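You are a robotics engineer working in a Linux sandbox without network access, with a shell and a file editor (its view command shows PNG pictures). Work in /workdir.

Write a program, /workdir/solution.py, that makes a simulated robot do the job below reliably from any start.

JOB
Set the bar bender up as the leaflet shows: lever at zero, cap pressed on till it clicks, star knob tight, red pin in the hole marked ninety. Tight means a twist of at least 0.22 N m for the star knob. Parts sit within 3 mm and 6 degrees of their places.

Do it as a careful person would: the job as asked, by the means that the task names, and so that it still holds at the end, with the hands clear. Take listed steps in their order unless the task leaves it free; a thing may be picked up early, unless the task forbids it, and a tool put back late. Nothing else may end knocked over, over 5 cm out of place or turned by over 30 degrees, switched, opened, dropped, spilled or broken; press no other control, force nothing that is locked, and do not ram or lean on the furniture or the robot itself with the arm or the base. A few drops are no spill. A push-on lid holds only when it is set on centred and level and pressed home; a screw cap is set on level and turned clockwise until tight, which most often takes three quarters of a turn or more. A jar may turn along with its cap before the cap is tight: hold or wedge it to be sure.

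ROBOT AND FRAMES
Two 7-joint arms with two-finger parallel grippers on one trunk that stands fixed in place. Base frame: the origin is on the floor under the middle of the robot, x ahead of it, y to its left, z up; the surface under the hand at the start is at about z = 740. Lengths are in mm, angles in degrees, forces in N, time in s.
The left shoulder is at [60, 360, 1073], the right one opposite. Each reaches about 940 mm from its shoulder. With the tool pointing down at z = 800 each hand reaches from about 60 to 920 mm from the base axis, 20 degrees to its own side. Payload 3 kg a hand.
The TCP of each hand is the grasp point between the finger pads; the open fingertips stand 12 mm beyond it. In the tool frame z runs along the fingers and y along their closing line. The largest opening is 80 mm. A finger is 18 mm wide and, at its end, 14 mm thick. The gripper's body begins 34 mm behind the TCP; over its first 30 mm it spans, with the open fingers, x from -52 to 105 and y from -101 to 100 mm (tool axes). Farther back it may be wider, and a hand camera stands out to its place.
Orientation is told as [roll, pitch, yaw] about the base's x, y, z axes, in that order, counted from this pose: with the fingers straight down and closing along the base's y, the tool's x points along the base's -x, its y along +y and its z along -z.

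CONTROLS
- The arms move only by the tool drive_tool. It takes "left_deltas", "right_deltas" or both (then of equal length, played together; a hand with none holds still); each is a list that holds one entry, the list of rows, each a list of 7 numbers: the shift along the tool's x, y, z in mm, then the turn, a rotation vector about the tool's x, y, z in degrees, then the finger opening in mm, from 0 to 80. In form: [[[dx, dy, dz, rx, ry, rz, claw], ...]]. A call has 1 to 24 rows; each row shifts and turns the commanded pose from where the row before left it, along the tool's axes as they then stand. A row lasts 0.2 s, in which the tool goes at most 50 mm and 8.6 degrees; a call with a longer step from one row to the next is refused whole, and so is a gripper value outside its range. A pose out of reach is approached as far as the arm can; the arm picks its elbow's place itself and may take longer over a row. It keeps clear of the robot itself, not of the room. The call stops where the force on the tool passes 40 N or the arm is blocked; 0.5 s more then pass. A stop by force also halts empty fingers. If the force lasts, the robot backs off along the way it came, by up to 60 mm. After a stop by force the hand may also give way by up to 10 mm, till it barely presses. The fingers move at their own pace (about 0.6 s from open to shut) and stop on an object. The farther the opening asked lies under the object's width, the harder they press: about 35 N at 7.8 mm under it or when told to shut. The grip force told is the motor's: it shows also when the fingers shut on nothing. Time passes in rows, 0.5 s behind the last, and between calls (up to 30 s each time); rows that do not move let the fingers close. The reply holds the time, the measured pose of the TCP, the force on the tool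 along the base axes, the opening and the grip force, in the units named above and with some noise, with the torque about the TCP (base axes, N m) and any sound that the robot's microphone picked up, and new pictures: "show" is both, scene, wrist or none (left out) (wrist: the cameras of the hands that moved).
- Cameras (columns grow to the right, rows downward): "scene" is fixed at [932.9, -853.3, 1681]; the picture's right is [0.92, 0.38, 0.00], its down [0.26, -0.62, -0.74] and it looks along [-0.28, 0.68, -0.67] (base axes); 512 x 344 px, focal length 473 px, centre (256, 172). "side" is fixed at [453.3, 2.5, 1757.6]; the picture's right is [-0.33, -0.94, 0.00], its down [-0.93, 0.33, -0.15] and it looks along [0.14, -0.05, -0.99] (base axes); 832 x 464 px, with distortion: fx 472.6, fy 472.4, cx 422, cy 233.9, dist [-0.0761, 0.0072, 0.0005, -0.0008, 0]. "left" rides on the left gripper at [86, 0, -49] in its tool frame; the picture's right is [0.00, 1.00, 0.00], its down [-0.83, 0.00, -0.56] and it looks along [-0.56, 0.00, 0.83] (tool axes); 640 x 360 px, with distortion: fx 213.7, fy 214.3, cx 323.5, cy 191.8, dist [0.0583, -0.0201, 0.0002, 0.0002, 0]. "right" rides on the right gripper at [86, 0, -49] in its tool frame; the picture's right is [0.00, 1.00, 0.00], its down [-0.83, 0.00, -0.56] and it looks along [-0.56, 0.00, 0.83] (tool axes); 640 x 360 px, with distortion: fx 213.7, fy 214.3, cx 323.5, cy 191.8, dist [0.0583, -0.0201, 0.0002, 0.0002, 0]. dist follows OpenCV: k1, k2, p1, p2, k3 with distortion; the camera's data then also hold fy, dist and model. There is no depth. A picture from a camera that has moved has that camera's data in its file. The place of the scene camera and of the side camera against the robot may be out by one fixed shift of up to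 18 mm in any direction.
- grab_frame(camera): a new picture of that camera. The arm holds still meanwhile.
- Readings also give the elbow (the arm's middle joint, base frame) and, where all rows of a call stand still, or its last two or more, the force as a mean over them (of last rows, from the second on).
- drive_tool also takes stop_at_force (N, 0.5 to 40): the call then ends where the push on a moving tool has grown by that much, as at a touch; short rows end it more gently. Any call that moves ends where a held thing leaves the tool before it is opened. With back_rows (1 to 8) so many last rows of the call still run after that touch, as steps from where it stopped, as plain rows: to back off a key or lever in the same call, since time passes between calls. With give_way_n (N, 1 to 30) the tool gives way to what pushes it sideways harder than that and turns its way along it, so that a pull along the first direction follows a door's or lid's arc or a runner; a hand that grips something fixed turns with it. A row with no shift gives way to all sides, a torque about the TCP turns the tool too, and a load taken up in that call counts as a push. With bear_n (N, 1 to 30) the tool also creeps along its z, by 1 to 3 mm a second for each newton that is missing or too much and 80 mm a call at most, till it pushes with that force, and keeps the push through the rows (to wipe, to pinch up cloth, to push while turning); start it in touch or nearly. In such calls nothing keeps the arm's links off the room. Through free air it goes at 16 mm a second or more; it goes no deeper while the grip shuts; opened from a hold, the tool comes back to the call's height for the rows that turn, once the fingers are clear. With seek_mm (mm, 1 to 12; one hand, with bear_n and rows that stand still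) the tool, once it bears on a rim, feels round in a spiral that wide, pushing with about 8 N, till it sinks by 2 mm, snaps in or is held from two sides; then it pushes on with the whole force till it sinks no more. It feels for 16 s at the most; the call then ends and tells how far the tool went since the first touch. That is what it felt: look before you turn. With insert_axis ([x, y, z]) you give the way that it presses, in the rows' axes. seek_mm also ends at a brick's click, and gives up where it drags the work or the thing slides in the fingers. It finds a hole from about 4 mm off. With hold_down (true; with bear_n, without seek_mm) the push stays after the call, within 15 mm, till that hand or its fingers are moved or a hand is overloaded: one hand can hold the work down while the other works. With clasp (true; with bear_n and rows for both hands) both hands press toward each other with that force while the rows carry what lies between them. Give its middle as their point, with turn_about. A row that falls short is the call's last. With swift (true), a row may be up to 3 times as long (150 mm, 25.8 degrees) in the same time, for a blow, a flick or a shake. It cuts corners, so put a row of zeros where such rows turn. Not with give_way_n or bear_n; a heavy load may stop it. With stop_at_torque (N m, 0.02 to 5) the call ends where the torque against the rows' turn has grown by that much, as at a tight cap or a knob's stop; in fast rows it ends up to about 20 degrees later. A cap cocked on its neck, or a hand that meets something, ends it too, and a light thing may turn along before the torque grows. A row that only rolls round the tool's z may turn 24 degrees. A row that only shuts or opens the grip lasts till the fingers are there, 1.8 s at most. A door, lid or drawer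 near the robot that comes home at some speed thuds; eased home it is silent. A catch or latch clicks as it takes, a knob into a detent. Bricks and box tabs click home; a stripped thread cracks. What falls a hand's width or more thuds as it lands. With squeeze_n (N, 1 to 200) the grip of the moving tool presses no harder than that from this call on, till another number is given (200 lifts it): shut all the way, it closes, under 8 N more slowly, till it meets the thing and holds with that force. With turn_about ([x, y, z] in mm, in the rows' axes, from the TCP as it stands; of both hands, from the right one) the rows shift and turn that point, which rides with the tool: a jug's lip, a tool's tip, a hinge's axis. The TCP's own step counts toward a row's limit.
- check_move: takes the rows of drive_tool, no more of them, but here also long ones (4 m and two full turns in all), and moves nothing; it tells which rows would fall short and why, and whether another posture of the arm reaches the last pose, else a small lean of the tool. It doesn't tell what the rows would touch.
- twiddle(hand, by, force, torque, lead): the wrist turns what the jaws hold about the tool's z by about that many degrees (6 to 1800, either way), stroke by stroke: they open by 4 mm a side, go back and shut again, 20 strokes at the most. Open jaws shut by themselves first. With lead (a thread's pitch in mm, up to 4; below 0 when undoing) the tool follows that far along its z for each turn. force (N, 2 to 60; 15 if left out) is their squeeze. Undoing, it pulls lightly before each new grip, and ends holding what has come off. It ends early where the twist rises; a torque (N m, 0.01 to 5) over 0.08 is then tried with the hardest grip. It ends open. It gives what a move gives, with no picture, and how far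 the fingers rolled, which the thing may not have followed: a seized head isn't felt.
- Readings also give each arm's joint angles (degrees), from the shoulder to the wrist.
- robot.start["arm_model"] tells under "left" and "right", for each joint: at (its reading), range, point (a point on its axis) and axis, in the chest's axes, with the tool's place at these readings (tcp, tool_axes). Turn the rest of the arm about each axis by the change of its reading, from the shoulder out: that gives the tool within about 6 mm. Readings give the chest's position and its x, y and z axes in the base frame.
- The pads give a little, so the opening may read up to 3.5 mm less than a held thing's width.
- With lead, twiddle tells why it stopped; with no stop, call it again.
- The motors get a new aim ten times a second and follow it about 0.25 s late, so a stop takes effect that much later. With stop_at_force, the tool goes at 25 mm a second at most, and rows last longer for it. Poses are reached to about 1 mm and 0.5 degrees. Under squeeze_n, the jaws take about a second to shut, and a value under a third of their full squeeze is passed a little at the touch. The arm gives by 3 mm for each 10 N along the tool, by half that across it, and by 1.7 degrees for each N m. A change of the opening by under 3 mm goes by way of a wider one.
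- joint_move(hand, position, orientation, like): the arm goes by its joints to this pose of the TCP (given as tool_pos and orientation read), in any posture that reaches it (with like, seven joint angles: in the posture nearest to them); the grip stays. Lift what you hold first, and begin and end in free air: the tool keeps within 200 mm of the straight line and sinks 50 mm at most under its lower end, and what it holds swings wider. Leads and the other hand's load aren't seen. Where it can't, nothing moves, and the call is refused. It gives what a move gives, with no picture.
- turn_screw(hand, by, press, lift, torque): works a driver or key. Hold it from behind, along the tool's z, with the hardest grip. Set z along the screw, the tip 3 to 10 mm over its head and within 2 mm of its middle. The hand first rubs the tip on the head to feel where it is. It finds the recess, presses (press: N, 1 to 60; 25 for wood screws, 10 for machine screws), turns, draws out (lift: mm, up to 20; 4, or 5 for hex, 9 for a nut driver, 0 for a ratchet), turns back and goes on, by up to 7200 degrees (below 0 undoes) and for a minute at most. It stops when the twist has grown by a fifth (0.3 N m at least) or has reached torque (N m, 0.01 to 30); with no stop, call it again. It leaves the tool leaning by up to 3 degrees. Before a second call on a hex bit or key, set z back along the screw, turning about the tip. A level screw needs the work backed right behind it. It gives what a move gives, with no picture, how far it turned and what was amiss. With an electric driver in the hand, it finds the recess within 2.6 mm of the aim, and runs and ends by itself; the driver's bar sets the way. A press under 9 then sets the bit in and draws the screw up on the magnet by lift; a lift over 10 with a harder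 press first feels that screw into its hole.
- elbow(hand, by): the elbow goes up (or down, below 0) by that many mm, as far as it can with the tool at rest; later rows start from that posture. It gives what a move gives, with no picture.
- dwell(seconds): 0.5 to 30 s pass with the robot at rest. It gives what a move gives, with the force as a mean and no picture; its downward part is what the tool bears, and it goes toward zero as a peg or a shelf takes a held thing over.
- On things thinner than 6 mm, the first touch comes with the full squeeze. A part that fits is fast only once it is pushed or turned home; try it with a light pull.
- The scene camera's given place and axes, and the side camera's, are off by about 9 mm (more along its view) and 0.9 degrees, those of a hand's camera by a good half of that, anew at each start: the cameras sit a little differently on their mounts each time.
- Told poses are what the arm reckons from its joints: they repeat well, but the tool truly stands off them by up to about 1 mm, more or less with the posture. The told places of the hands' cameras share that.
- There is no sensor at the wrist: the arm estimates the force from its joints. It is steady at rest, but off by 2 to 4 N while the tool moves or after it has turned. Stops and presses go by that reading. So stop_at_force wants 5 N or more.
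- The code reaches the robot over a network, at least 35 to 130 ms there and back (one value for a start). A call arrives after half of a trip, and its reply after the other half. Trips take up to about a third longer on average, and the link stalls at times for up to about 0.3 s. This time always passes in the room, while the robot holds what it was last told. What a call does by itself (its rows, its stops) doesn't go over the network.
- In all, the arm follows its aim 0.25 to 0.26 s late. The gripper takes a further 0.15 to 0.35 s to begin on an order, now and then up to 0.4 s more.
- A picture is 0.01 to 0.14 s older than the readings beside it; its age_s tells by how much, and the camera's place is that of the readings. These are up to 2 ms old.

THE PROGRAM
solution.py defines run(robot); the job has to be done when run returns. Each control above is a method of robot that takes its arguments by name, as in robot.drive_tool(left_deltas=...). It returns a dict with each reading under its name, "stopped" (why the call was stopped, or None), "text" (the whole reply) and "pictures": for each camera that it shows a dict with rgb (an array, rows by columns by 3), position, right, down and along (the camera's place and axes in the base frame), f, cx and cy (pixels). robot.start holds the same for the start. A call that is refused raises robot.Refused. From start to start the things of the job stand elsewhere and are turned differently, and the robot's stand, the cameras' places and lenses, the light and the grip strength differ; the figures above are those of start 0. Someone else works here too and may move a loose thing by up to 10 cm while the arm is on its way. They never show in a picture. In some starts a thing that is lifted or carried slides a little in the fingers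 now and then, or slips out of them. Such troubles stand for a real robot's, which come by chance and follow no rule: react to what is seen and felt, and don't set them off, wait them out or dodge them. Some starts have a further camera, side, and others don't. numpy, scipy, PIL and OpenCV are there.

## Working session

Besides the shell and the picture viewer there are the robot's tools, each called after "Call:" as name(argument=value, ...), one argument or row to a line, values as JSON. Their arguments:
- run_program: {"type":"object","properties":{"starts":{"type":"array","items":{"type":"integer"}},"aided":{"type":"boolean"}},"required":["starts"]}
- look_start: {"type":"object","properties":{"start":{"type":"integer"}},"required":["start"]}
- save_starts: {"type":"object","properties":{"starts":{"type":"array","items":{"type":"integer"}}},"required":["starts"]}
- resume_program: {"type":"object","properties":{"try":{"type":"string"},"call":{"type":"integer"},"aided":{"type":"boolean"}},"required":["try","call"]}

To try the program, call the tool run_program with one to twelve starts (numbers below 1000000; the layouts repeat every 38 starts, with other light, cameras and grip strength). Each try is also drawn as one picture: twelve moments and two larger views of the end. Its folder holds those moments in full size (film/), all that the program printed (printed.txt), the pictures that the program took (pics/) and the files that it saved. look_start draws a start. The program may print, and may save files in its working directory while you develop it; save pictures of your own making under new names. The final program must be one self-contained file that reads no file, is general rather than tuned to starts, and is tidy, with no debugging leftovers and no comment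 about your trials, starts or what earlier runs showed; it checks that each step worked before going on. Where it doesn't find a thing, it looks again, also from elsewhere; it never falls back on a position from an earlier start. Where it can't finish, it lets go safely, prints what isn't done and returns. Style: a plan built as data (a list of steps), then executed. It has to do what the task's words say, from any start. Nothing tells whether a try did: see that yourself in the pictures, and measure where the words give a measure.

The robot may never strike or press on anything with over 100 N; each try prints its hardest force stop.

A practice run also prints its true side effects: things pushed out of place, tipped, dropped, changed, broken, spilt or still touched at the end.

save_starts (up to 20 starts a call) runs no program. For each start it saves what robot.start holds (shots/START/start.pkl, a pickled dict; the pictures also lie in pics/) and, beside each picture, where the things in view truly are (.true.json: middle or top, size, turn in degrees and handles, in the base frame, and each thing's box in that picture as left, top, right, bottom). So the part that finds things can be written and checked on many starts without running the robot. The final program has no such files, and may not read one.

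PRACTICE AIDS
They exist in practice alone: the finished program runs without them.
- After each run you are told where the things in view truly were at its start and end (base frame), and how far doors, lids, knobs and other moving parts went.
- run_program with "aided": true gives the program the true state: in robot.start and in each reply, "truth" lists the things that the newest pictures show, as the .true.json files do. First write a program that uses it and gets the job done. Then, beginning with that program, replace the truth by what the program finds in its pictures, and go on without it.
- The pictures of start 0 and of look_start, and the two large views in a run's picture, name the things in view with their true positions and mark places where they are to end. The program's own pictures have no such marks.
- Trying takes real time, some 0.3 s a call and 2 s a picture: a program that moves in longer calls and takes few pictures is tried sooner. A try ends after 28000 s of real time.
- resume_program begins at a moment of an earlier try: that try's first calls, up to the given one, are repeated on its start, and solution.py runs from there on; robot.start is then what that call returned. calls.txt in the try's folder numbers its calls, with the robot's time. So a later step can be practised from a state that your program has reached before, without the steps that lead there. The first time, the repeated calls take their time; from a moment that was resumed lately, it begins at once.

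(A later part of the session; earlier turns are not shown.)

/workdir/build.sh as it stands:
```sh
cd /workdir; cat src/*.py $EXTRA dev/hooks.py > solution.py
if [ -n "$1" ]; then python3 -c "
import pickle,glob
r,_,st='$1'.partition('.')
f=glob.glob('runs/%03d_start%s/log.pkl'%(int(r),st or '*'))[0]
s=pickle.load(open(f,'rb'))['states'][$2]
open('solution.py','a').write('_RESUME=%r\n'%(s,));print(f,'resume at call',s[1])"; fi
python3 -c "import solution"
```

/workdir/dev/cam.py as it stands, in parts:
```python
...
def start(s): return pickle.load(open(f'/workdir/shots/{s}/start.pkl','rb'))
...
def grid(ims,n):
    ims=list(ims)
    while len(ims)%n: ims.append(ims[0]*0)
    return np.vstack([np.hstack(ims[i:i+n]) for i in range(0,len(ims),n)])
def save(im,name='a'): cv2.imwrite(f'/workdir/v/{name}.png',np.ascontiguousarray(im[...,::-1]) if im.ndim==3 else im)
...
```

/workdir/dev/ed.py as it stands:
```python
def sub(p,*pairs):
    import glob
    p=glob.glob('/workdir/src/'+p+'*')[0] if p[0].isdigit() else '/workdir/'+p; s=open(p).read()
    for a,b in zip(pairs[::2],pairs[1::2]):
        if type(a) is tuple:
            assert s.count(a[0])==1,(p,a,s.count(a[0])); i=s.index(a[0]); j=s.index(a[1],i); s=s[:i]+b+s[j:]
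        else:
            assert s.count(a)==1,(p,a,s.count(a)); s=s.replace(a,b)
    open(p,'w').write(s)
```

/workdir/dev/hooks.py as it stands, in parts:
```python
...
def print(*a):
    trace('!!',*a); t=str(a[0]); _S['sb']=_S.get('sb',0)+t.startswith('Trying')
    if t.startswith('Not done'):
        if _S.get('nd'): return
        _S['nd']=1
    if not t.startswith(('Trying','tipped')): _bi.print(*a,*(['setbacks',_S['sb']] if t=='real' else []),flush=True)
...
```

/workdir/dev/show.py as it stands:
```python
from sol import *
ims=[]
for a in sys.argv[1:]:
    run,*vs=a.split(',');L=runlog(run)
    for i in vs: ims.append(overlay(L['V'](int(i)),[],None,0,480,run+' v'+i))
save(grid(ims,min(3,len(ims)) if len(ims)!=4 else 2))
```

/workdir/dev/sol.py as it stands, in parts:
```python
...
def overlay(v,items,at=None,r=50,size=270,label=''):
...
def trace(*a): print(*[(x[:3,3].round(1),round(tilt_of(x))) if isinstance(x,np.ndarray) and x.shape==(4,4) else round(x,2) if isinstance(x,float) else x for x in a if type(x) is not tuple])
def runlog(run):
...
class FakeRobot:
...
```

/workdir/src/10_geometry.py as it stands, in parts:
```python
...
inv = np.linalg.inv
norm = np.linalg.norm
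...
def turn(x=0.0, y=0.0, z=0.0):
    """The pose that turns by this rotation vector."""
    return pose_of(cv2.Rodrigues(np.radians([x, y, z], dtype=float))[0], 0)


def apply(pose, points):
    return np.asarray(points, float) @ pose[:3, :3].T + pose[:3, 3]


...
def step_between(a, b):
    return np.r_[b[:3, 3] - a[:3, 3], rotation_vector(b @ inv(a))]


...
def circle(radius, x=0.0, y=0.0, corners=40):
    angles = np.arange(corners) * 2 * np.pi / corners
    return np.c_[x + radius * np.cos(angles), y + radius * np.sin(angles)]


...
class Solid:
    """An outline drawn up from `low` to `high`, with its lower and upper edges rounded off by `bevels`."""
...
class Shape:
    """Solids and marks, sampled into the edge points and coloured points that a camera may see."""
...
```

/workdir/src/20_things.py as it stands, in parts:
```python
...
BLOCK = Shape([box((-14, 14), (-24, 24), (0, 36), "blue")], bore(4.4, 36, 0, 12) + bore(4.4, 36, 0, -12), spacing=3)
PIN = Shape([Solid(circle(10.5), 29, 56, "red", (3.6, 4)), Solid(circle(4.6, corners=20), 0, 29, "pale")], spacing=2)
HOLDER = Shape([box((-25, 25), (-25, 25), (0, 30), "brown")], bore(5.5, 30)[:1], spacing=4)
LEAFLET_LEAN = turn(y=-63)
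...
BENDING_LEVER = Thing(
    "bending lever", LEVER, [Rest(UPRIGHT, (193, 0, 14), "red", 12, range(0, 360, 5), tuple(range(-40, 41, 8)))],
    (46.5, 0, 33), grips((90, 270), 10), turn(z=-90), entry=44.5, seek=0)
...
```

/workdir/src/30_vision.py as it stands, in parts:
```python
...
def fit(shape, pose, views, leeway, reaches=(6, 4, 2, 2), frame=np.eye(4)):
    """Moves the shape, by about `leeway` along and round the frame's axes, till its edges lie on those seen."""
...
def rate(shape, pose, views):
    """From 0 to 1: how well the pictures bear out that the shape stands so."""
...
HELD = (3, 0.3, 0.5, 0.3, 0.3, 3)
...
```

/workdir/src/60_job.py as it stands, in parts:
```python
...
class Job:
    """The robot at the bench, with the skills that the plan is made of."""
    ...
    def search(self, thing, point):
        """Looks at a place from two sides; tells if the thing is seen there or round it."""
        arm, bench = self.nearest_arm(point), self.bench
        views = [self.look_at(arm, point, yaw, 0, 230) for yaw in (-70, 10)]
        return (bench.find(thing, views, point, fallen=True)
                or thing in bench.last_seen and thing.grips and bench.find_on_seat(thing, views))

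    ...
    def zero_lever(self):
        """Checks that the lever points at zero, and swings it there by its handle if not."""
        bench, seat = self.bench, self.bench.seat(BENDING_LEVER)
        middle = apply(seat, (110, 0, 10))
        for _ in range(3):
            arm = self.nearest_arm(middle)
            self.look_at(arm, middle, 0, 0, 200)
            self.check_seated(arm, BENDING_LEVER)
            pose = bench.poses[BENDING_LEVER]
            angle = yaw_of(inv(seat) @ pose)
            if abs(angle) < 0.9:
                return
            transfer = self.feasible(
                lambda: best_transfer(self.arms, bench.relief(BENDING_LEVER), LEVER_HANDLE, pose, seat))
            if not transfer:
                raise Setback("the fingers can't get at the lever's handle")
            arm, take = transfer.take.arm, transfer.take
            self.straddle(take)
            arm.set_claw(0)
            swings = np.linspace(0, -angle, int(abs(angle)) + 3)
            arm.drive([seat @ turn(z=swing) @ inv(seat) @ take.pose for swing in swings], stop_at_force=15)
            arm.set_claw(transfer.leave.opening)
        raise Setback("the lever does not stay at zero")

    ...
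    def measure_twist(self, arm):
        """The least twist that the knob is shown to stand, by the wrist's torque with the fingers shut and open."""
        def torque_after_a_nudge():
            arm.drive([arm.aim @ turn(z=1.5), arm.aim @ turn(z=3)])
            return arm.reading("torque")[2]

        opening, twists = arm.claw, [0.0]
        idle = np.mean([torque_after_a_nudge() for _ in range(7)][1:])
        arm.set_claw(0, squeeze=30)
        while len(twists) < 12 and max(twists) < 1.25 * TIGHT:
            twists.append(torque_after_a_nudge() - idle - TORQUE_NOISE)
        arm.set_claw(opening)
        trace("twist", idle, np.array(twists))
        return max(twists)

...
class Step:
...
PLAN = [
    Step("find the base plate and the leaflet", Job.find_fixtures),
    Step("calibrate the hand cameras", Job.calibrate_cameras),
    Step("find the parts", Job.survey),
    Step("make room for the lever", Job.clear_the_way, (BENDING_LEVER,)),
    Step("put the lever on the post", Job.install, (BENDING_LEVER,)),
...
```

```bash
cd /workdir/dev && for s in 7 10 11 12 16 17 18; do sed -n '/step 14/,/step 15/p' ../runs/022_start$s/trace.txt | grep -E "hold|grip" | cut -c1-130; done; python3 - <<'E'
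from sol import *
ims=[]
for run in ('22.10','22.11','22.18','22.7'):
    L=runlog(run);i=[k for k,e in enumerate(L['views']) if e['hold'] and e['hold'][0]=='angle pin'][-1];v=L['V'](i);P=v.tool@v.e['hold'][1]
    ims.append(overlay(v,[(PIN,P)],apply(P,(0,0,32)),36,340,run))
    F=fit(PIN,P,[v],HELD,frame=v.tool);ims.append(overlay(v,[(PIN,F)],apply(P,(0,0,32)),36,340,'fit %.2f'%rate(PIN,F,[v])))
save(grid(ims,4))
E
```

```text
632s c229 v51 grip 20.60 44.4 [0.22 0.13 2.90]
639s c231 v52 hold 0.67 [-1.30 0 0.40 -0.05 -0.02 0.02] 20.60 E[0.8 -0.7 0.2] plate [-0.37 0.55 -0.24]
691s c244 v53 grip 20.90 23.0 [0.79 -0.10 3.32]
697s c246 v54 hold 0.67 [0.89 0.04 -0.74 -0.06 -0.02 0] 20.90 E[-2.7 0.2 0.8] plate [-0.38 0.24 -0.03]
623s c226 v51 grip 21.00 24.0 [-0.54 -0.04 2.92]
631s c229 v52 hold 0.65 [0.35 0.02 -0.73 0.18 -0.07 -0.03] 21.00 E[-1.8 -0.9 0.2] plate [-0.02 6.05 0]
671s c249 v56 grip 21.00 24.3 [0.18 -0.39 4.12]
679s c252 v57 hold 0.62 [1.35 0.05 -0.95 0.11 -0.10 0] 20.80 E[-1.8 0.8 0.0] plate [-0.01 -0.24 -0.04]
672s c235 v52 grip 20.80 37.3 [0.24 -0.43 3.53]
679s c238 v53 hold 0.63 [-0.46 0.13 1.24 0.23 0.25 -0.08] 20.80 E[-0.1 0.6 0.2] plate [0.08 0.11 0.10]
696s c262 v59 grip 21.00 36.9 [-0.39 -0.17 2.44]
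704s c265 v60 hold 0.65 [1.42 0.25 -1.11 -0.04 0.03 0] 21.00 E[-2.0 0.0 0.8] plate [-0.12 0.65 -0.17]
696s c254 v56 grip 20.80 32.0 [0.31 -0.53 3.42]
703s c256 v57 hold 0.69 [0.84 0.06 -1.09 0.04 -0.06 -0.01] 20.80 E[-0.8 -0.8 1.2] plate [-0.56 -0.15 0.04]
660s c244 v55 grip 21.00 31.5 [-0.29 0.38 2.81]
667s c247 v56 hold 0.65 [1.59 0.10 -1.27 0.10 0.04 0] 21.00 E[-1.3 0.1 0.7] plate [1.00 -0.25 0]
706s c267 v60 grip 21.00 31.1 [-0.01 -0.13 2.75]
713s c269 v61 hold 0.61 [1.43 0.30 -1.04 0.38 -0.05 0] 21.00 E[-2.1 0.7 0.6] plate [-0.18 0.19 -0.02]
```

View /workdir/v/a.png

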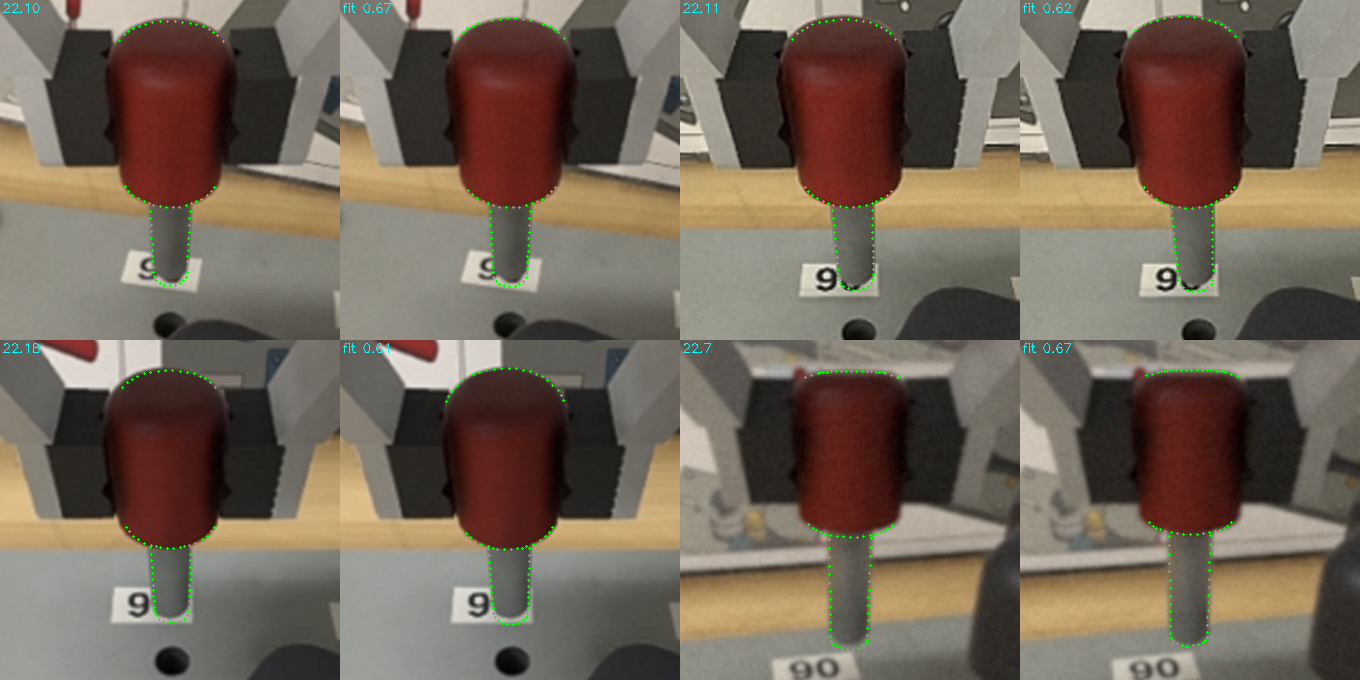

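```bash
cd /workdir/dev && cat > c7.py <<'E'
import re,glob,numpy as np,sys,collections
np.set_printoptions(suppress=True,precision=2,linewidth=170)
D=collections.defaultdict(list)
for f in sum((glob.glob(f'../runs/{r}_*/trace.txt') for r in sys.argv[1:]),[]):
    if '021_start12' in f: continue
    for l in open(f):
        if '== step' in l: st=' '.join(l.split()[7:10])
        m=re.search(r' hold (\S+) \[(.*?)\] \S+ E\[(\S+) (\S+) ([-0-9.]+)',l)
        if m: D[st].append([float(m[1]),*map(float,m[2].split()),*map(float,m.groups()[2:])])
for k,v in D.items(): v=np.array(v);print(k.ljust(20),len(v),np.median(v,0)[[0,1,3,5,7,8,9]],v.std(0)[[1,3,5,7,8,9]],v[:,0].min())
E
python3 c7.py 017 021 022; cat > c8.py <<'E'
from sol import *
from scipy.optimize import least_squares
S=[]
for run in '22.10 22.11 22.18 22.7 22.12 22.16 22.17 21.3 21.14 21.19 17.8 17.1 17.2 17.4'.split():
    L=runlog(run);i=[k for k,e in enumerate(L['views']) if e['hold'] and e['hold'][0]=='angle pin'][-1];v=L['V'](i);S.append((v,v.tool@v.e['hold'][1]))
def mk(p): return Shape([Solid(circle(p[0]),p[1],p[2],'red',(p[3],p[4])),Solid(circle(p[5],corners=20),0,p[1],'pale',(p[6],0))],spacing=2)
def cost(p,show=0):
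    sh=mk(p);r=[];d=[]
    for v,P in S:
        F=fit(sh,P,[v],HELD,(4,2,2),frame=v.tool);r.append(rate(sh,F,[v]));d.append(step_between(inv(v.tool)@P,inv(v.tool)@F)[[0,2]])
    if show: print(p,np.mean(r),np.mean(d,0),np.std(d,0))
    return -np.mean(r)+0.05*norm(np.mean(d,0))**2
p=np.array([11,29,56,3.6,4,4.6,1.2]);c=cost(p,1)
for s in(.6,.3):
  for _ in range(2):
    for k in range(7):
        if k==2: continue
        for sg in(1,-1):
            q=p.copy();q[k]+=sg*s*(.4 if k in(0,5) else 1)
            if q[k]<0.1: continue
            d=cost(q)
            if d<c: p,c=q,d;break
  cost(p,1)
E
python3 c8.py
```

```text
the lever on         18 [ 0.73  1.04 -0.42 -0.17  0.3   0.4   0.4 ] [1.04 0.29 0.11 0.66 0.42 0.57] 0.7
the counter roller   18 [ 0.88 -0.03 -0.3   0.09  0.25  0.1   0.15] [0.31 1.13 0.09 0.35 0.58 1.32] 0.3
the cap on           18 [ 0.69  0.28 -0.56 -0.05 -0.4   0.2   0.45] [0.29 0.24 0.04 0.62 0.52 0.45] 0.49
the forming roll     18 [ 0.85  0.11 -0.31  0.48  0.2   0.2   0.2 ] [0.59 0.48 0.97 0.38 0.63 0.54] 0.57
the washer on        18 [ 0.74 -0.74  0.07  0.14  0.7  -0.25 -0.35] [0.26 0.15 0.04 0.35 0.78 0.3 ] 0.66
the star knob        16 [ 0.76 -0.28 -0.02  0.16  0.1   0.2  -0.3 ] [0.42 0.27 0.21 0.5  0.43 0.43] 0.67
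the stop block       16 [ 0.74 -0.07 -0.21 -0.14 -0.2   0.25 -0.1 ] [0.21 0.21 0.26 0.32 0.42 0.37] 0.63
the red pin          18 [ 0.66  0.83 -0.76 -0.03 -1.45  0.    0.8 ] [1.17 1.5  0.2  0.93 0.7  0.67] 0.6
room for the         1 [ 0.91  0.11 -0.47  0.09  0.5   0.1  -0.1 ] [0. 0. 0. 0. 0. 0.] 0.91
[11.  29.  56.   3.6  4.   4.6  1.2] 0.5890963367382887 [ 0.01 -0.1 ] [0.72 0.52]
[10.76 28.4  56.    3.6   4.6   4.84  1.8 ] 0.6654743919966989 [-0.02 -0.16] [0.83 0.53]
[10.76 28.4  56.    3.6   4.9   4.96  1.8 ] 0.6666831055120179 [-0.08 -0.18] [0.88 0.62]
```

```bash
cd /workdir/dev && python3 - <<'E'
from ed import sub
sub('20',('PIN = Shape','HOLDER ='),'''PIN = Shape([Solid(circle(10.8), 28.4, 56, "red", (3.6, 4.7)),
             Solid(circle(4.8, corners=20), 0, 28.4, "pale", (1.8, 0))], spacing=2)
''')
sub('60','''arm.aim @ turn(z=1.5), arm.aim @ turn(z=3)''','''arm.aim @ turn(z=1), arm.aim @ turn(z=2)''',"len(twists) < 12","len(twists) < 18",
'''            if abs(angle) < 0.9:
''','''            if abs(angle) < 0.7:
''')
open('x2.py','a').write('''
def _askew(self,a): BENDING_LEVER.seat=turn(z=-90+a*np.sin(self.bench.plate[1,3]))
_i=[i for i,s in enumerate(PLAN) if s.skill is Job.install][0]
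PLAN[_i:_i+1]=[Step('askew',_askew,(12,)),PLAN[_i],Step('askew',_askew,(0,))]
''')
E
cd /workdir && EXTRA=dev/x2.py sh build.sh
```

```text
(no output)
```

Call:
run_program(
  starts=[5,6,7,9,10,13],
  aided=true,
)

```text
start 5: the program ran to its end; ended at 1635 s after 549 calls; force stops 0; side effects: none; picture: runs/023_start5/film.png
truly, at the start (base frame, mm): bending lever middle [618.0, -184.0, 762.0], turned -66.0 degrees; counter roller middle [728.0, 345.0, 753.0], turned -103.0 degrees; forming roll middle [599.0, 43.0, 753.0], turned 76.0 degrees; nylon washer middle [588.0, 281.0, 744.0], turned 172.0 degrees; stop block middle [646.0, -377.0, 758.0], turned 48.0 degrees; angle pin middle [760.0, -414.0, 768.0], turned -82.0 degrees; retaining cap middle [520.0, 240.0, 747.0], turned -20.0 degrees; star knob middle [792.0, 262.0, 754.0], turned 147.0 degrees; pin block middle [805.0, -320.0, 755.0], turned -90.0 degrees
truly, at the end (base frame, mm): bending lever middle [755.0, -76.0, 778.0], turned -90.0 degrees; counter roller middle [755.0, -16.0, 779.0], turned 29.0 degrees; forming roll middle [641.0, 353.0, 764.0], turned -62.0 degrees; nylon washer middle [588.0, 281.0, 744.0], turned 172.0 degrees; stop block middle [646.0, -377.0, 758.0], turned 48.0 degrees; angle pin middle [760.0, -414.0, 768.0], turned -82.0 degrees; retaining cap middle [755.0, -16.0, 801.0], turned -11.0 degrees; star knob middle [792.0, 262.0, 754.0], turned 147.0 degrees
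Not done: put the forming roll on the post.
real 1949 cpu 393 MB 230 setbacks 9

start 6: the program ran to its end; ended at 431 s after 215 calls; force stops 0; side effects: none; picture: runs/023_start6/film.png
truly, at the start (base frame, mm): bending lever middle [684.0, -143.0, 762.0], turned -25.0 degrees; counter roller middle [519.0, 174.0, 753.0], turned -16.0 degrees; forming roll middle [441.0, 131.0, 753.0], turned -55.0 degrees; nylon washer middle [720.0, 278.0, 744.0], turned 114.0 degrees; stop block middle [376.0, -17.0, 758.0], turned 5.0 degrees; angle pin middle [831.0, -311.0, 768.0], turned -176.0 degrees; retaining cap middle [595.0, 453.0, 747.0], turned -148.0 degrees; star knob middle [725.0, 472.0, 754.0], turned 85.0 degrees; pin block middle [705.0, -270.0, 755.0], turned -90.0 degrees
truly, at the end (base frame, mm): bending lever middle [655.0, -26.0, 778.0], turned -90.0 degrees; counter roller middle [655.0, 34.0, 779.0], turned 141.0 degrees; forming roll middle [441.0, 131.0, 753.0], turned -55.0 degrees; nylon washer middle [720.0, 278.0, 744.0], turned 114.0 degrees; stop block middle [376.0, -17.0, 758.0], turned 5.0 degrees; angle pin middle [831.0, -311.0, 768.0], turned -176.0 degrees; retaining cap middle [461.0, -124.0, 751.0], turned 90.0 degrees; star knob middle [725.0, 472.0, 754.0], turned 85.0 degrees
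Not done: put the cap on the stud.
real 589 cpu 83 MB 230 setbacks 10

start 7: the program ran to its end; ended at 723 s after 309 calls; force stops 0; side effects: none; picture: runs/023_start7/film.png
truly, at the start (base frame, mm): bending lever middle [761.0, -186.0, 762.0], turned -3.0 degrees; counter roller middle [813.0, 346.0, 753.0], turned 166.0 degrees; forming roll middle [814.0, 427.0, 753.0], turned -124.0 degrees; nylon washer middle [734.0, 313.0, 744.0], turned 164.0 degrees; stop block middle [552.0, -178.0, 758.0], turned -134.0 degrees; angle pin middle [660.0, -243.0, 768.0], turned -173.0 degrees; retaining cap middle [740.0, 374.0, 747.0], turned -53.0 degrees; star knob middle [796.0, 235.0, 754.0], turned -102.0 degrees; pin block middle [805.0, -320.0, 755.0], turned -90.0 degrees
truly, at the end (base frame, mm): bending lever middle [755.0, -76.0, 778.0], turned -90.0 degrees; counter roller middle [756.0, -17.0, 779.0], turned -136.0 degrees; forming roll middle [460.0, 178.0, 765.0], turned 170.0 degrees; nylon washer middle [734.0, 313.0, 744.0], turned 164.0 degrees; stop block middle [552.0, -178.0, 758.0], turned -134.0 degrees; angle pin middle [660.0, -243.0, 768.0], turned -173.0 degrees; retaining cap middle [756.0, -17.0, 801.0], turned -80.0 degrees; star knob middle [796.0, 235.0, 754.0], turned -102.0 degrees
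Not done: put the forming roll on the post.
real 853 cpu 109 MB 230 setbacks 11

start 9: the program ran to its end; ended at 1379 s after 350 calls; force stops 0; side effects: none; picture: runs/023_start9/film.png
truly, at the start (base frame, mm): bending lever middle [606.0, -213.0, 762.0], turned -4.0 degrees; counter roller middle [542.0, 252.0, 753.0], turned 68.0 degrees; forming roll middle [657.0, 304.0, 753.0], turned -98.0 degrees; nylon washer middle [555.0, 382.0, 744.0], turned -93.0 degrees; stop block middle [532.0, -372.0, 758.0], turned 15.0 degrees; angle pin middle [687.0, -305.0, 768.0], turned -5.0 degrees; retaining cap middle [710.0, 194.0, 747.0], turned 15.0 degrees; star knob middle [804.0, 289.0, 754.0], turned 79.0 degrees; pin block middle [755.0, -320.0, 755.0], turned -90.0 degrees
truly, at the end (base frame, mm): bending lever middle [710.0, -80.0, 764.0], turned -85.0 degrees; counter roller middle [542.0, 252.0, 753.0], turned 68.0 degrees; forming roll middle [657.0, 304.0, 753.0], turned -98.0 degrees; nylon washer middle [555.0, 382.0, 744.0], turned -93.0 degrees; stop block middle [532.0, -372.0, 758.0], turned 15.0 degrees; angle pin middle [687.0, -305.0, 768.0], turned -5.0 degrees; retaining cap middle [710.0, 194.0, 747.0], turned 15.0 degrees; star knob middle [804.0, 289.0, 754.0], turned 79.0 degrees
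Not done: put the lever on the post.
real 1752 cpu 505 MB 234 setbacks 8

start 10: the program ran to its end; ended at 2113 s after 745 calls; force stops 0; side effects: none; picture: runs/023_start10/film.png
truly, at the start (base frame, mm): bending lever middle [533.0, -221.0, 762.0], turned 7.0 degrees; counter roller middle [638.0, 172.0, 753.0], turned 70.0 degrees; forming roll middle [722.0, 147.0, 753.0], turned 101.0 degrees; nylon washer middle [419.0, 0.0, 744.0], turned 135.0 degrees; stop block middle [470.0, -325.0, 758.0], turned 109.0 degrees; angle pin middle [767.0, -345.0, 768.0], turned -164.0 degrees; retaining cap middle [396.0, 234.0, 747.0], turned 34.0 degrees; star knob middle [578.0, 361.0, 754.0], turned 143.0 degrees; pin block middle [705.0, -370.0, 755.0], turned -90.0 degrees
truly, at the end (base frame, mm): 
Not done: put the red pin in the hole marked 90.
real 2275 cpu 302 MB 230 setbacks 11

start 13: the program ran to its end; ended at 1923 s after 635 calls; force stops 0; side effects: none; picture: runs/023_start13/film.png
truly, at the start (base frame, mm): bending lever middle [629.0, -223.0, 762.0], turned 6.0 degrees; counter roller middle [586.0, 8.0, 753.0], turned -150.0 degrees; forming roll middle [558.0, 363.0, 753.0], turned -59.0 degrees; nylon washer middle [785.0, 364.0, 744.0], turned -53.0 degrees; stop block middle [623.0, -120.0, 758.0], turned -103.0 degrees; angle pin middle [730.0, -362.0, 768.0], turned 56.0 degrees; retaining cap middle [669.0, 431.0, 747.0], turned 4.0 degrees; star knob middle [777.0, 293.0, 754.0], turned -98.0 degrees; pin block middle [805.0, -320.0, 755.0], turned -90.0 degrees
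truly, at the end (base frame, mm): bending lever middle [755.0, -76.0, 778.0], turned -90.0 degrees; counter roller middle [755.0, -17.0, 779.0], turned -155.0 degrees; forming roll middle [457.0, 8.0, 765.0], turned 126.0 degrees; nylon washer middle [785.0, 364.0, 744.0], turned -53.0 degrees; stop block middle [623.0, -120.0, 758.0], turned -103.0 degrees; angle pin middle [730.0, -362.0, 768.0], turned 56.0 degrees; retaining cap middle [755.0, -17.0, 800.0], turned -169.0 degrees; star knob middle [777.0, 293.0, 754.0], turned -98.0 degrees
Not done: put the forming roll on the post.
real 2215 cpu 442 MB 234 setbacks 11
```

```bash
cd /workdir && cat > dev/sb.sh <<'E'
for d in /workdir/runs/$1_start*; do echo "--- ${d##*/}"; grep -E "!! (Try|tipped)" $d/trace.txt | sed -e 's/ (stopped in row.*hand)//' -e 's/; the commanded.*//' -e 's/!! Trying to [^:]*://' | uniq -c -f3 | cut -c6-130; done
E
sh dev/sb.sh 023
```

```text
--- 023_start10
 1 213s c89 v27 !! tipped counter roller 90
 1 290s c127 v35  the right hand fell short by 74 mm (None).
 1 346s c152 v39 !! tipped retaining cap 90
 1 447s c203 v48 !! tipped forming roll 90
 2 578s c242 v66  the forming roll is nowhere to be seen.
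 1 839s c345 v96 !! tipped star knob 90
 1 1178s c414 v105 !! tipped stop block 90
 1 1326s c482 v118 !! tipped angle pin 90
 1 1402s c515 v127  the angle pin is not seen in its place.
 5 1532s c558 v145  the angle pin is nowhere to be seen.
 1 2099s c741 v220  the right hand fell short by 4 mm (None).
 1 2108s c744 v221  the right hand fell short by 6 mm (None).
--- 023_start13
 1 128s c42 v18  the bending lever or a thing beside it lies differently now.
 1 221s c92 v28  the left hand fell short by 78 mm: the held thing left the tool
 1 276s c116 v34 !! tipped counter roller 90
 1 357s c157 v42 !! tipped retaining cap 90
 1 407s c178 v48  the right hand fell short by 140 mm (None).
 1 464s c203 v52 !! tipped retaining cap 180
 1 628s c279 v66 !! tipped forming roll 90
 8 780s c322 v84  the forming roll is nowhere to be seen.
--- 023_start5
 1 216s c89 v27 !! tipped counter roller 90
 1 309s c132 v35 !! tipped retaining cap 90
 1 344s c151 v39 !! tipped retaining cap 180
 1 443s c193 v48  the right hand fell short by 12 mm (None).
 1 549s c245 v57 !! tipped forming roll 90
 8 676s c282 v75  the forming roll is nowhere to be seen.
--- 023_start6
 1 200s c81 v26  the left hand fell short by 17 mm (None).
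 1 203s c82 v26  the left hand fell short by 350 mm (None).
 1 243s c100 v28 !! tipped counter roller 90
 1 330s c144 v36 !! tipped retaining cap 90
 8 408s c178 v43  the right hand fell short by 21 mm (None).
--- 023_start7
 1 223s c86 v27  the left hand fell short by 25 mm (None).
 1 289s c115 v31 !! tipped counter roller 90
 1 365s c151 v39  the retaining cap or a thing beside it lies differently now.
 1 394s c167 v41 !! tipped retaining cap 90
 1 433s c186 v45 !! tipped retaining cap 180
 1 527s c227 v54  the right hand fell short by 13 mm (None).
 1 632s c279 v63 !! tipped forming roll 90
 1 711s c301 v73  the right hand fell short by 17 mm (None).
 1 712s c302 v73  the right hand fell short by 14 mm (None).
 2 713s c303 v73  the right hand fell short by 13 mm (None).
 3 716s c305 v73  the right hand fell short by 12 mm (None).
 1 719s c308 v73  the right hand fell short by 11 mm (None).
--- 023_start9
 1 141s c48 v19  the right hand fell short by 10 mm: the held thing left the tool
 7 331s c93 v39  the bending lever is nowhere to be seen.
```

```bash
cd /workdir/dev && sed -n '/put the lever/,$p' ../runs/023_start9/trace.txt | cut -c1-170 | head -14; python3 show.py 23.9,20,21 23.5,58,59 23.13,67,68 23.10,124,125,127; python3 - <<'E'
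from sol import *
L=runlog('23.9');print(L['views'][20]['truth']['bending lever'])
E
sed -n '/put the red pin/,$p' ../runs/023_start10/trace.txt | cut -c1-190 | head -22
```

```text
106s c36 v17 == step 5 put the lever on the post
106s c36 v17 plan right 4.04 <546.0 -208.9 775.1 yaw 85.5 lean 0 v> 28 <695.3 -15.8 791.1 yaw -11.9 lean 0 v>
127s c42 v18 follow bending lever 0.78 0.78 [-0.13 -0.57 0 0 0 0.30] E[-0.2 -0.6 -0.4 yaw -0.2]
131s c45 v19 follow bending lever 0.79 0.80 [0 0.06 0 0 0 -0.01] E[-0.2 -0.6 -0.4 yaw -0.2]
136s c47 v19 grip 9.90 39.8 [0.37 -0.03 3.02]
141s c48 v19   * drive_tool {} row 23 (right hand): the held thing left the tool {} [1.5, 0.7, -1.7] [0.19, 0.16, -0.11] 0.00
141s c48 v19 !! Trying to put the lever on the post: the right hand fell short by 10 mm (stopped in row 23 (right hand): the held thing left the tool; the commanded pose 
153s c52 v21 find bending lever 0.00 None True 
153s c52 v21 on seat bending lever 0.12 0.13 [-11.64 -3.53 10.05 6.26 2.30 16.47] E[-7.4 -1.7 12.3 yaw -0.6 tilt 6/118]
174s c56 v23 find bending lever 0.17 <694.2 1.4 755.1 yaw -85.0> True E[-6.4 -24.7 13.6 yaw 0.0 tilt 0/118]
174s c56 v23 on seat bending lever 0.08 -0.06 [0.04 0.01 0 0 0 8.85] E[-10.8 3.4 13.6 yaw -8.1 tilt 0/118]
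195s c60 v25 find bending lever 0.19 <734.5 5.4 755.1 yaw -102.8> True E[1.0 -18.5 13.6 yaw -17.8 tilt 0/118]
195s c60 v25 on seat bending lever 0.18 0.08 [0.01 0.01 0 0 0 149.88] E[66.3 188.8 13.6 yaw -47.1 tilt 0/118]
222s c65 v27 find bending lever 0.00 None True 
{'name': 'bending lever', 'centre': [710.0, -80.0, 764.0], 'size': [257.0, 44.0, 45.0], 'yaw': -85.0, 'tilt': 118, 'foot_top_z': [717.0, 810.0]}
1326s c482 v118 == step 24 put the red pin in the hole marked 90
1336s c486 v120 find angle pin 0.49 <524.0 -193.9 747.4 yaw -150.0 tilt 84> True 
1336s c486 v120 plan left 13.37 <481.9 -211.9 768.7 yaw -153.7 lean -39 v> 40 <726.7 16.6 787.8 yaw -89.9 lean 42 v>
1354s c494 v121 follow angle pin 0.48 0.48 [0.66 0.18 0 -0.15 -0.06 -1.51] 
1358s c497 v122 follow angle pin 0.46 0.43 [-0.21 0 0 0 0 -0.02] 
1363s c499 v122 grip 18.70 22.8 [-8.88 -4.58 12.89]
1373s c502 v123 hold 0.28 [-0.73 0 1.13 0.29 0.13 -0.26] 18.70  plate [0.54 0.27 -0.16]
1377s c505 v123 line [0.20 -0.11 0.14 -0.08 -0.19 0.02]
1380s c506 v123 down [0.30 0.39 -2.06 0.03 0.34 -0.05] [-0.20 0.70 1.30]
1384s c509 v124 on seat angle pin 0.19 -0.05 [0.29 0 0 0 0 0] 
1391s c511 v125 on seat angle pin 0.22 0.02 [0.26 0.09 0 0 0 0] 
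1397s c513 v126 on seat angle pin 0.24 0.02 [0.32 0.13 0 0 0 0] 
1402s c515 v127 on seat angle pin 0.25 0.04 [0.33 0.15 0 0 0 0] 
1402s c515 v127 !! Trying to put the red pin in the hole marked 90: the angle pin is not seen in its place.
1412s c519 v129 find angle pin 0.26 <644.5 -160.5 756.0 yaw 0.0> True 
1412s c519 v129 on seat angle pin 0.30 0.05 [0.05 0.06 0 0 0 0] 
1425s c523 v131 find angle pin 0.37 <706.0 35.9 763.4 yaw -60.0 tilt 84> True 
1425s c523 v131 on seat angle pin 0.23 0.02 [0.11 0.09 0 0 0 0] 
1442s c528 v133 find angle pin 0.28 <725.7 -37.2 763.4 yaw 90.0 tilt 84> True 
1442s c528 v133 on seat angle pin 0.10 -0.01 [-0.06 0.01 0 0 0 0] 
1458s c533 v135 find angle pin 0.00 None True 
1458s c533 v135 on seat angle pin 0.01 -0.10 [0 0 0 0 0 0] 
```

View /workdir/v/a.png

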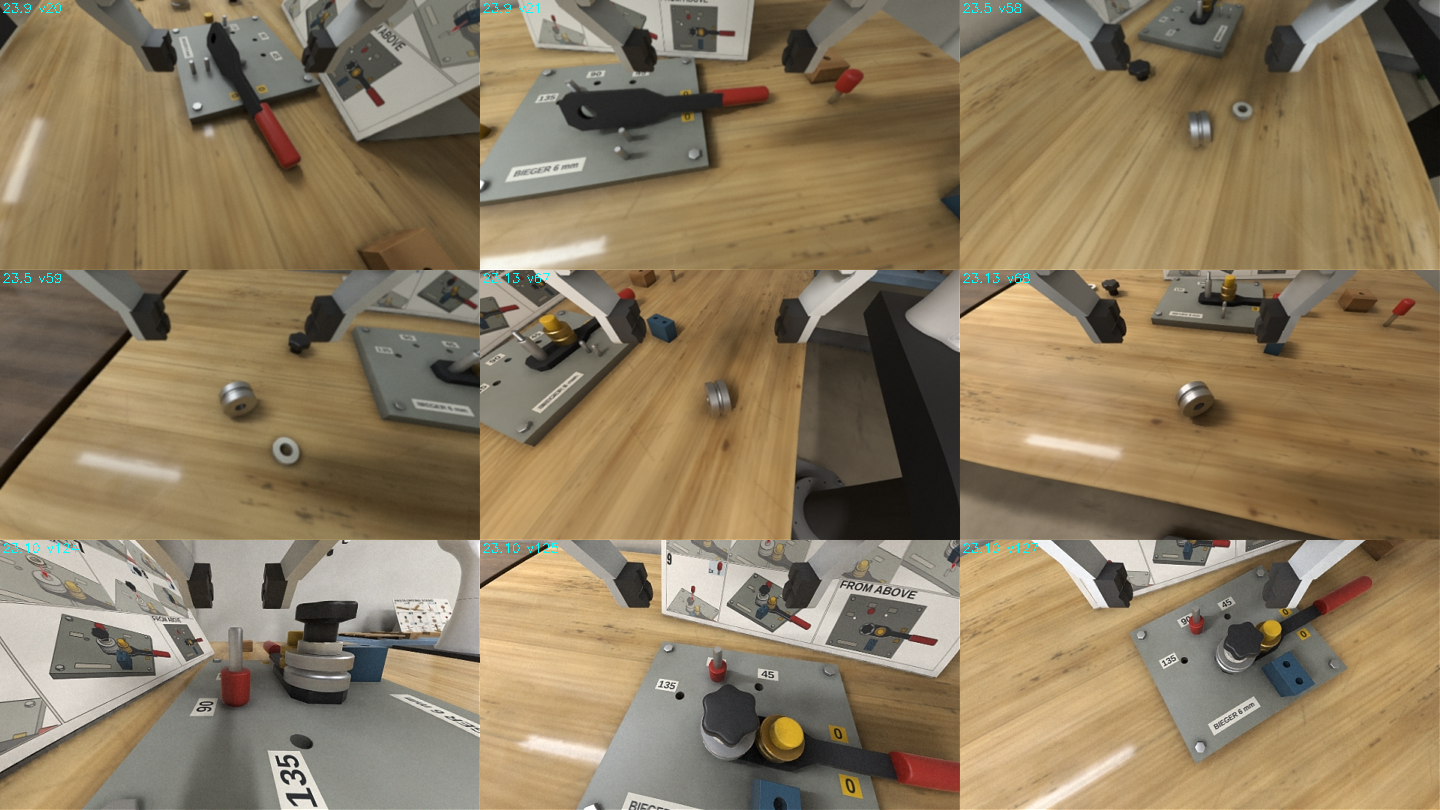

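```bash
cd /workdir/dev && python3 - <<'E'
from sol import *
import re
r=FakeRobot(6);m=r.start['arm_model']
for s in m: print(s,{k:np.round(v,2).tolist() for k,v in m[s].items()} if s in('left','right') else m[s])
for run in '23.10 23.13 23.5 23.6 23.7'.split():
    L=runlog(run);T=open(L['dir']+'/trace.txt').read().splitlines();last=-9
    for i,l in enumerate(T):
        if 'fell short' in l and 'None' in l:
            n=int(l.split()[1][1:]);s='left' if 'left hand' in l else 'right';c=L['calls'][n-1]
            if n-last>3:
                p=[x for x in T[:i] if ' plan ' in x][-1]
                print(run,n,s,re.search(r'by \d+',l)[0],np.round(L['calls'][n-2][2].get(s+'_joint angles',0)),'->',np.round(c[2][s+'_joint angles']),c[2][s+'_tool_pos'],c[2][s+'_orientation'],'\n     ',p[:150])
            last=n
E
```

```text
Traceback (most recent call last):
  File "<stdin>", line 4, in <module>
numpy._core._exceptions._UFuncOutputCastingError: Cannot cast ufunc 'multiply' output from dtype('float64') to dtype('bool') with casting rule 'same_kind'
```

```bash
cd /workdir/dev && cat > c9.py <<'E'
from sol import *
import re
for run in sys.argv[1:]:
    L=runlog(run);T=open(L['dir']+'/trace.txt').read().splitlines();last=-9
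    for i,l in enumerate(T):
        if 'fell short' in l and 'None' in l:
            n=int(l.split()[1][1:])-L['states'][min(L['states'])][1];s='left' if 'left hand' in l else 'right';c=L['calls'][n-1]
            if n-last>3:
                p=[x for x in T[:i] if ' plan ' in x][-1]
                print(run,n,s,re.search(r'by \d+',l)[0],np.round(c[2][s+'_joint angles']),c[2][s+'_tool_pos'],c[2][s+'_orientation'],'\n     ',p[:150])
            last=n
E
python3 c9.py 23.10 23.13 23.5 23.6 23.7; python3 -c "
from sol import *
m=FakeRobot(6).start['arm_model'];print(m['left']);print(m['right']['range'],m['right']['axis'],[k for k in m])
L=runlog('23.7');print([c[2] for c in L['calls'] if c[0]=='check_move' and any('row ' in k and 'every' not in k for k in c[2])][:2])"
```

```text
23.10 127 right by 74 [ 135.   89.  -70.  138.  142.   38. -208.] [467.6, -15.6, 841.1] [-24.2, 43.5, 171.4] 
      224s c93 v29 plan right 14.21 <488.3 45.2 759.9 yaw 130.7 lean -51 v> 54 <655.4 -68.0 784.4 yaw 120.2 lean 39 v>
23.10 741 right by 4 [164. -84. -92.  78. -83.  90.  69.] [679.3, 9.7, 908.2] [0.1, -0.1, -7.1] 
      1336s c486 v120 plan left 13.37 <481.9 -211.9 768.7 yaw -153.7 lean -39 v> 40 <726.7 16.6 787.8 yaw -89.9 lean 42 v>
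23.13 178 right by 140 [ -67.   99.   74.  139. -125.   51.  119.] [518.3, -92.9, 840.4] [38.4, 0.3, -38.1] 
      286s c120 v36 plan left 15.99 <490.0 286.0 763.5 yaw 118.3 lean -50 v> 54 <749.8 -20.4 783.6 yaw 30.2 lean 39 v>
23.5 193 right by 12 [-135.  -65.  136.   68. -100.  -33.  119.] [737.4, -19.3, 842.4] [-5.4, -39.2, 37.3] 
      406s c178 v46 plan right 14.53 <452.7 0.0 757.4 yaw 178.9 lean -51 v> 40 <749.6 -18.9 809.8 yaw 30.1 lean 39 v>
23.6 81 left by 17 [ 28.  28.  -5. 151.  -0. -33.   4.] [519.8, 174.3, 806.6] [0.0, -33.7, -20.0] 
      159s c59 v23 plan left 1.83 <619.4 -100.5 772.0 yaw -101.3 lean 0 v> 42 <655.0 -104.4 772.0 yaw -90.1 lean 0 v>
23.6 178 right by 21 [ -42.  -82.  113.  149.  140.   27. -207.] [449.8, -123.6, 860.1] [-18.9, 48.0, 162.2] 
      395s c172 v43 plan right 14.63 <451.5 -123.7 763.0 yaw 179.1 lean -50 v> 40 <646.0 26.8 809.8 yaw 30.5 lean 39 v>
23.6 183 right by 21 [ -42.  -82.  113.  149.  140.   27. -207.] [449.8, -123.6, 860.2] [-19.0, 48.0, 162.1] 
      408s c178 v43 plan right 14.63 <451.5 -123.7 763.0 yaw 179.1 lean -50 v> 40 <646.0 26.8 809.8 yaw 30.5 lean 39 v>
23.6 188 right by 21 [ -42.  -82.  113.  149.  140.   27. -207.] [449.8, -123.6, 860.1] [-19.0, 48.0, 162.1] 
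      410s c183 v43 plan right 14.63 <451.5 -123.7 763.0 yaw 179.1 lean -50 v> 40 <646.0 26.8 809.8 yaw 30.5 lean 39 v>
23.6 193 right by 21 [ -42.  -82.  113.  149.  140.   27. -207.] [449.8, -123.6, 860.2] [-19.0, 48.0, 162.1] 
      412s c188 v43 plan right 14.63 <451.5 -123.7 763.0 yaw 179.1 lean -50 v> 40 <646.0 26.8 809.8 yaw 30.5 lean 39 v>
23.6 198 right by 21 [ -42.  -82.  113.  149.  140.   27. -207.] [449.8, -123.6, 860.1] [-19.0, 48.0, 162.1] 
      414s c193 v43 plan right 14.63 <451.5 -123.7 763.0 yaw 179.1 lean -50 v> 40 <646.0 26.8 809.8 yaw 30.5 lean 39 v>
23.6 203 right by 21 [ -42.  -82.  113.  149.  140.   27. -207.] [449.8, -123.6, 860.2] [-19.0, 48.0, 162.1] 
      416s c198 v43 plan right 14.63 <451.5 -123.7 763.0 yaw 179.1 lean -50 v> 40 <646.0 26.8 809.8 yaw 30.5 lean 39 v>
23.6 208 right by 21 [ -42.  -82.  113.  149.  140.   27. -207.] [449.8, -123.6, 860.1] [-19.0, 48.0, 162.1] 
      419s c203 v43 plan right 14.63 <451.5 -123.7 763.0 yaw 179.1 lean -50 v> 40 <646.0 26.8 809.8 yaw 30.5 lean 39 v>
23.6 213 right by 21 [ -42.  -82.  113.  149.  140.   27. -207.] [449.8, -123.6, 860.1] [-19.0, 48.0, 162.1] 
      421s c208 v43 plan right 14.63 <451.5 -123.7 763.0 yaw 179.1 lean -50 v> 40 <646.0 26.8 809.8 yaw 30.5 lean 39 v>
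23.7 86 left by 25 [ -68.   34.   64.  159. -164.   48.  -41.] [461.3, 289.6, 807.0] [0.0, 51.1, 178.3] 
      165s c59 v23 plan right 1.94 <717.5 -151.3 771.9 yaw 78.4 lean 0 v> 42 <756.2 -154.9 771.9 yaw 90.2 lean -0 v>
23.7 227 right by 13 [-135.  -65.  136.   67. -102.  -33.  120.] [737.3, -19.6, 843.2] [-6.4, -38.7, 38.9] 
      490s c212 v52 plan right 14.54 <462.5 0.8 757.2 yaw 178.9 lean -51 v> 40 <749.4 -19.9 809.7 yaw 30.3 lean 39 v>
23.7 301 right by 17 [-29. -87.  79. 174.  78.  88. -87.] [290.3, -247.2, 903.8] [0.0, 0.1, 63.8] 
      548s c235 v56 plan right 2.75 <484.3 2.7 754.7 yaw 30.0 lean 0 v> 40 <755.0 -16.6 806.7 yaw 30.3 lean 0 v>
{'at': [6.59, -22.28, 8.21, 145.33, 3.67, 56.69, 12.19], 'range': [[-164.0, 164.0], [-99.0, 99.0], [-164.0, 164.0], [6.0, 174.0], [-164.0, 164.0], [-33.0, 179.0], [-209.0, 119.0]], 'point': [[60.0, 360.0, 0.0], [60.0, 360.0, 0.0], [-59.0, 373.8, 292.4], [14.7, 353.4, 323.4], [371.7, 271.0, 182.0], [371.7, 271.0, 182.0], [458.0, 252.4, 75.1]], 'axis': [[0.0, 0.0, -1.0], [0.1148, 0.9934, 0.0], [0.3767, -0.0435, -0.9253], [0.2449, 0.968, 0.0541], [-0.818, 0.1763, 0.5476], [0.211, 0.9775, 0.0005], [-0.002, -0.0001, 1.0]], 'slides': [False, False, False, False, False, False, False], 'tcp': [458.2, 252.4, -24.9], 'tool_axes': [[-1.0, -0.0002, -0.002], [-0.0002, 1.0, 0.0001], [0.002, 0.0001, -1.0]]}
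[[-164.0, 164.0], [-99.0, 99.0], [-164.0, 164.0], [6.0, 174.0], [-164.0, 164.0], [-33.0, 179.0], [-209.0, 119.0]] [[0.0, 0.0, 1.0], [-0.3922, 0.9199, 0.0], [0.0161, 0.0069, 0.9998], [-0.4575, 0.8892, 0.0013], [0.7533, 0.3883, -0.5309], [-0.4584, 0.8888, -0.0003], [-0.0004, -0.0005, -1.0]] ['left', 'right']
[]
```

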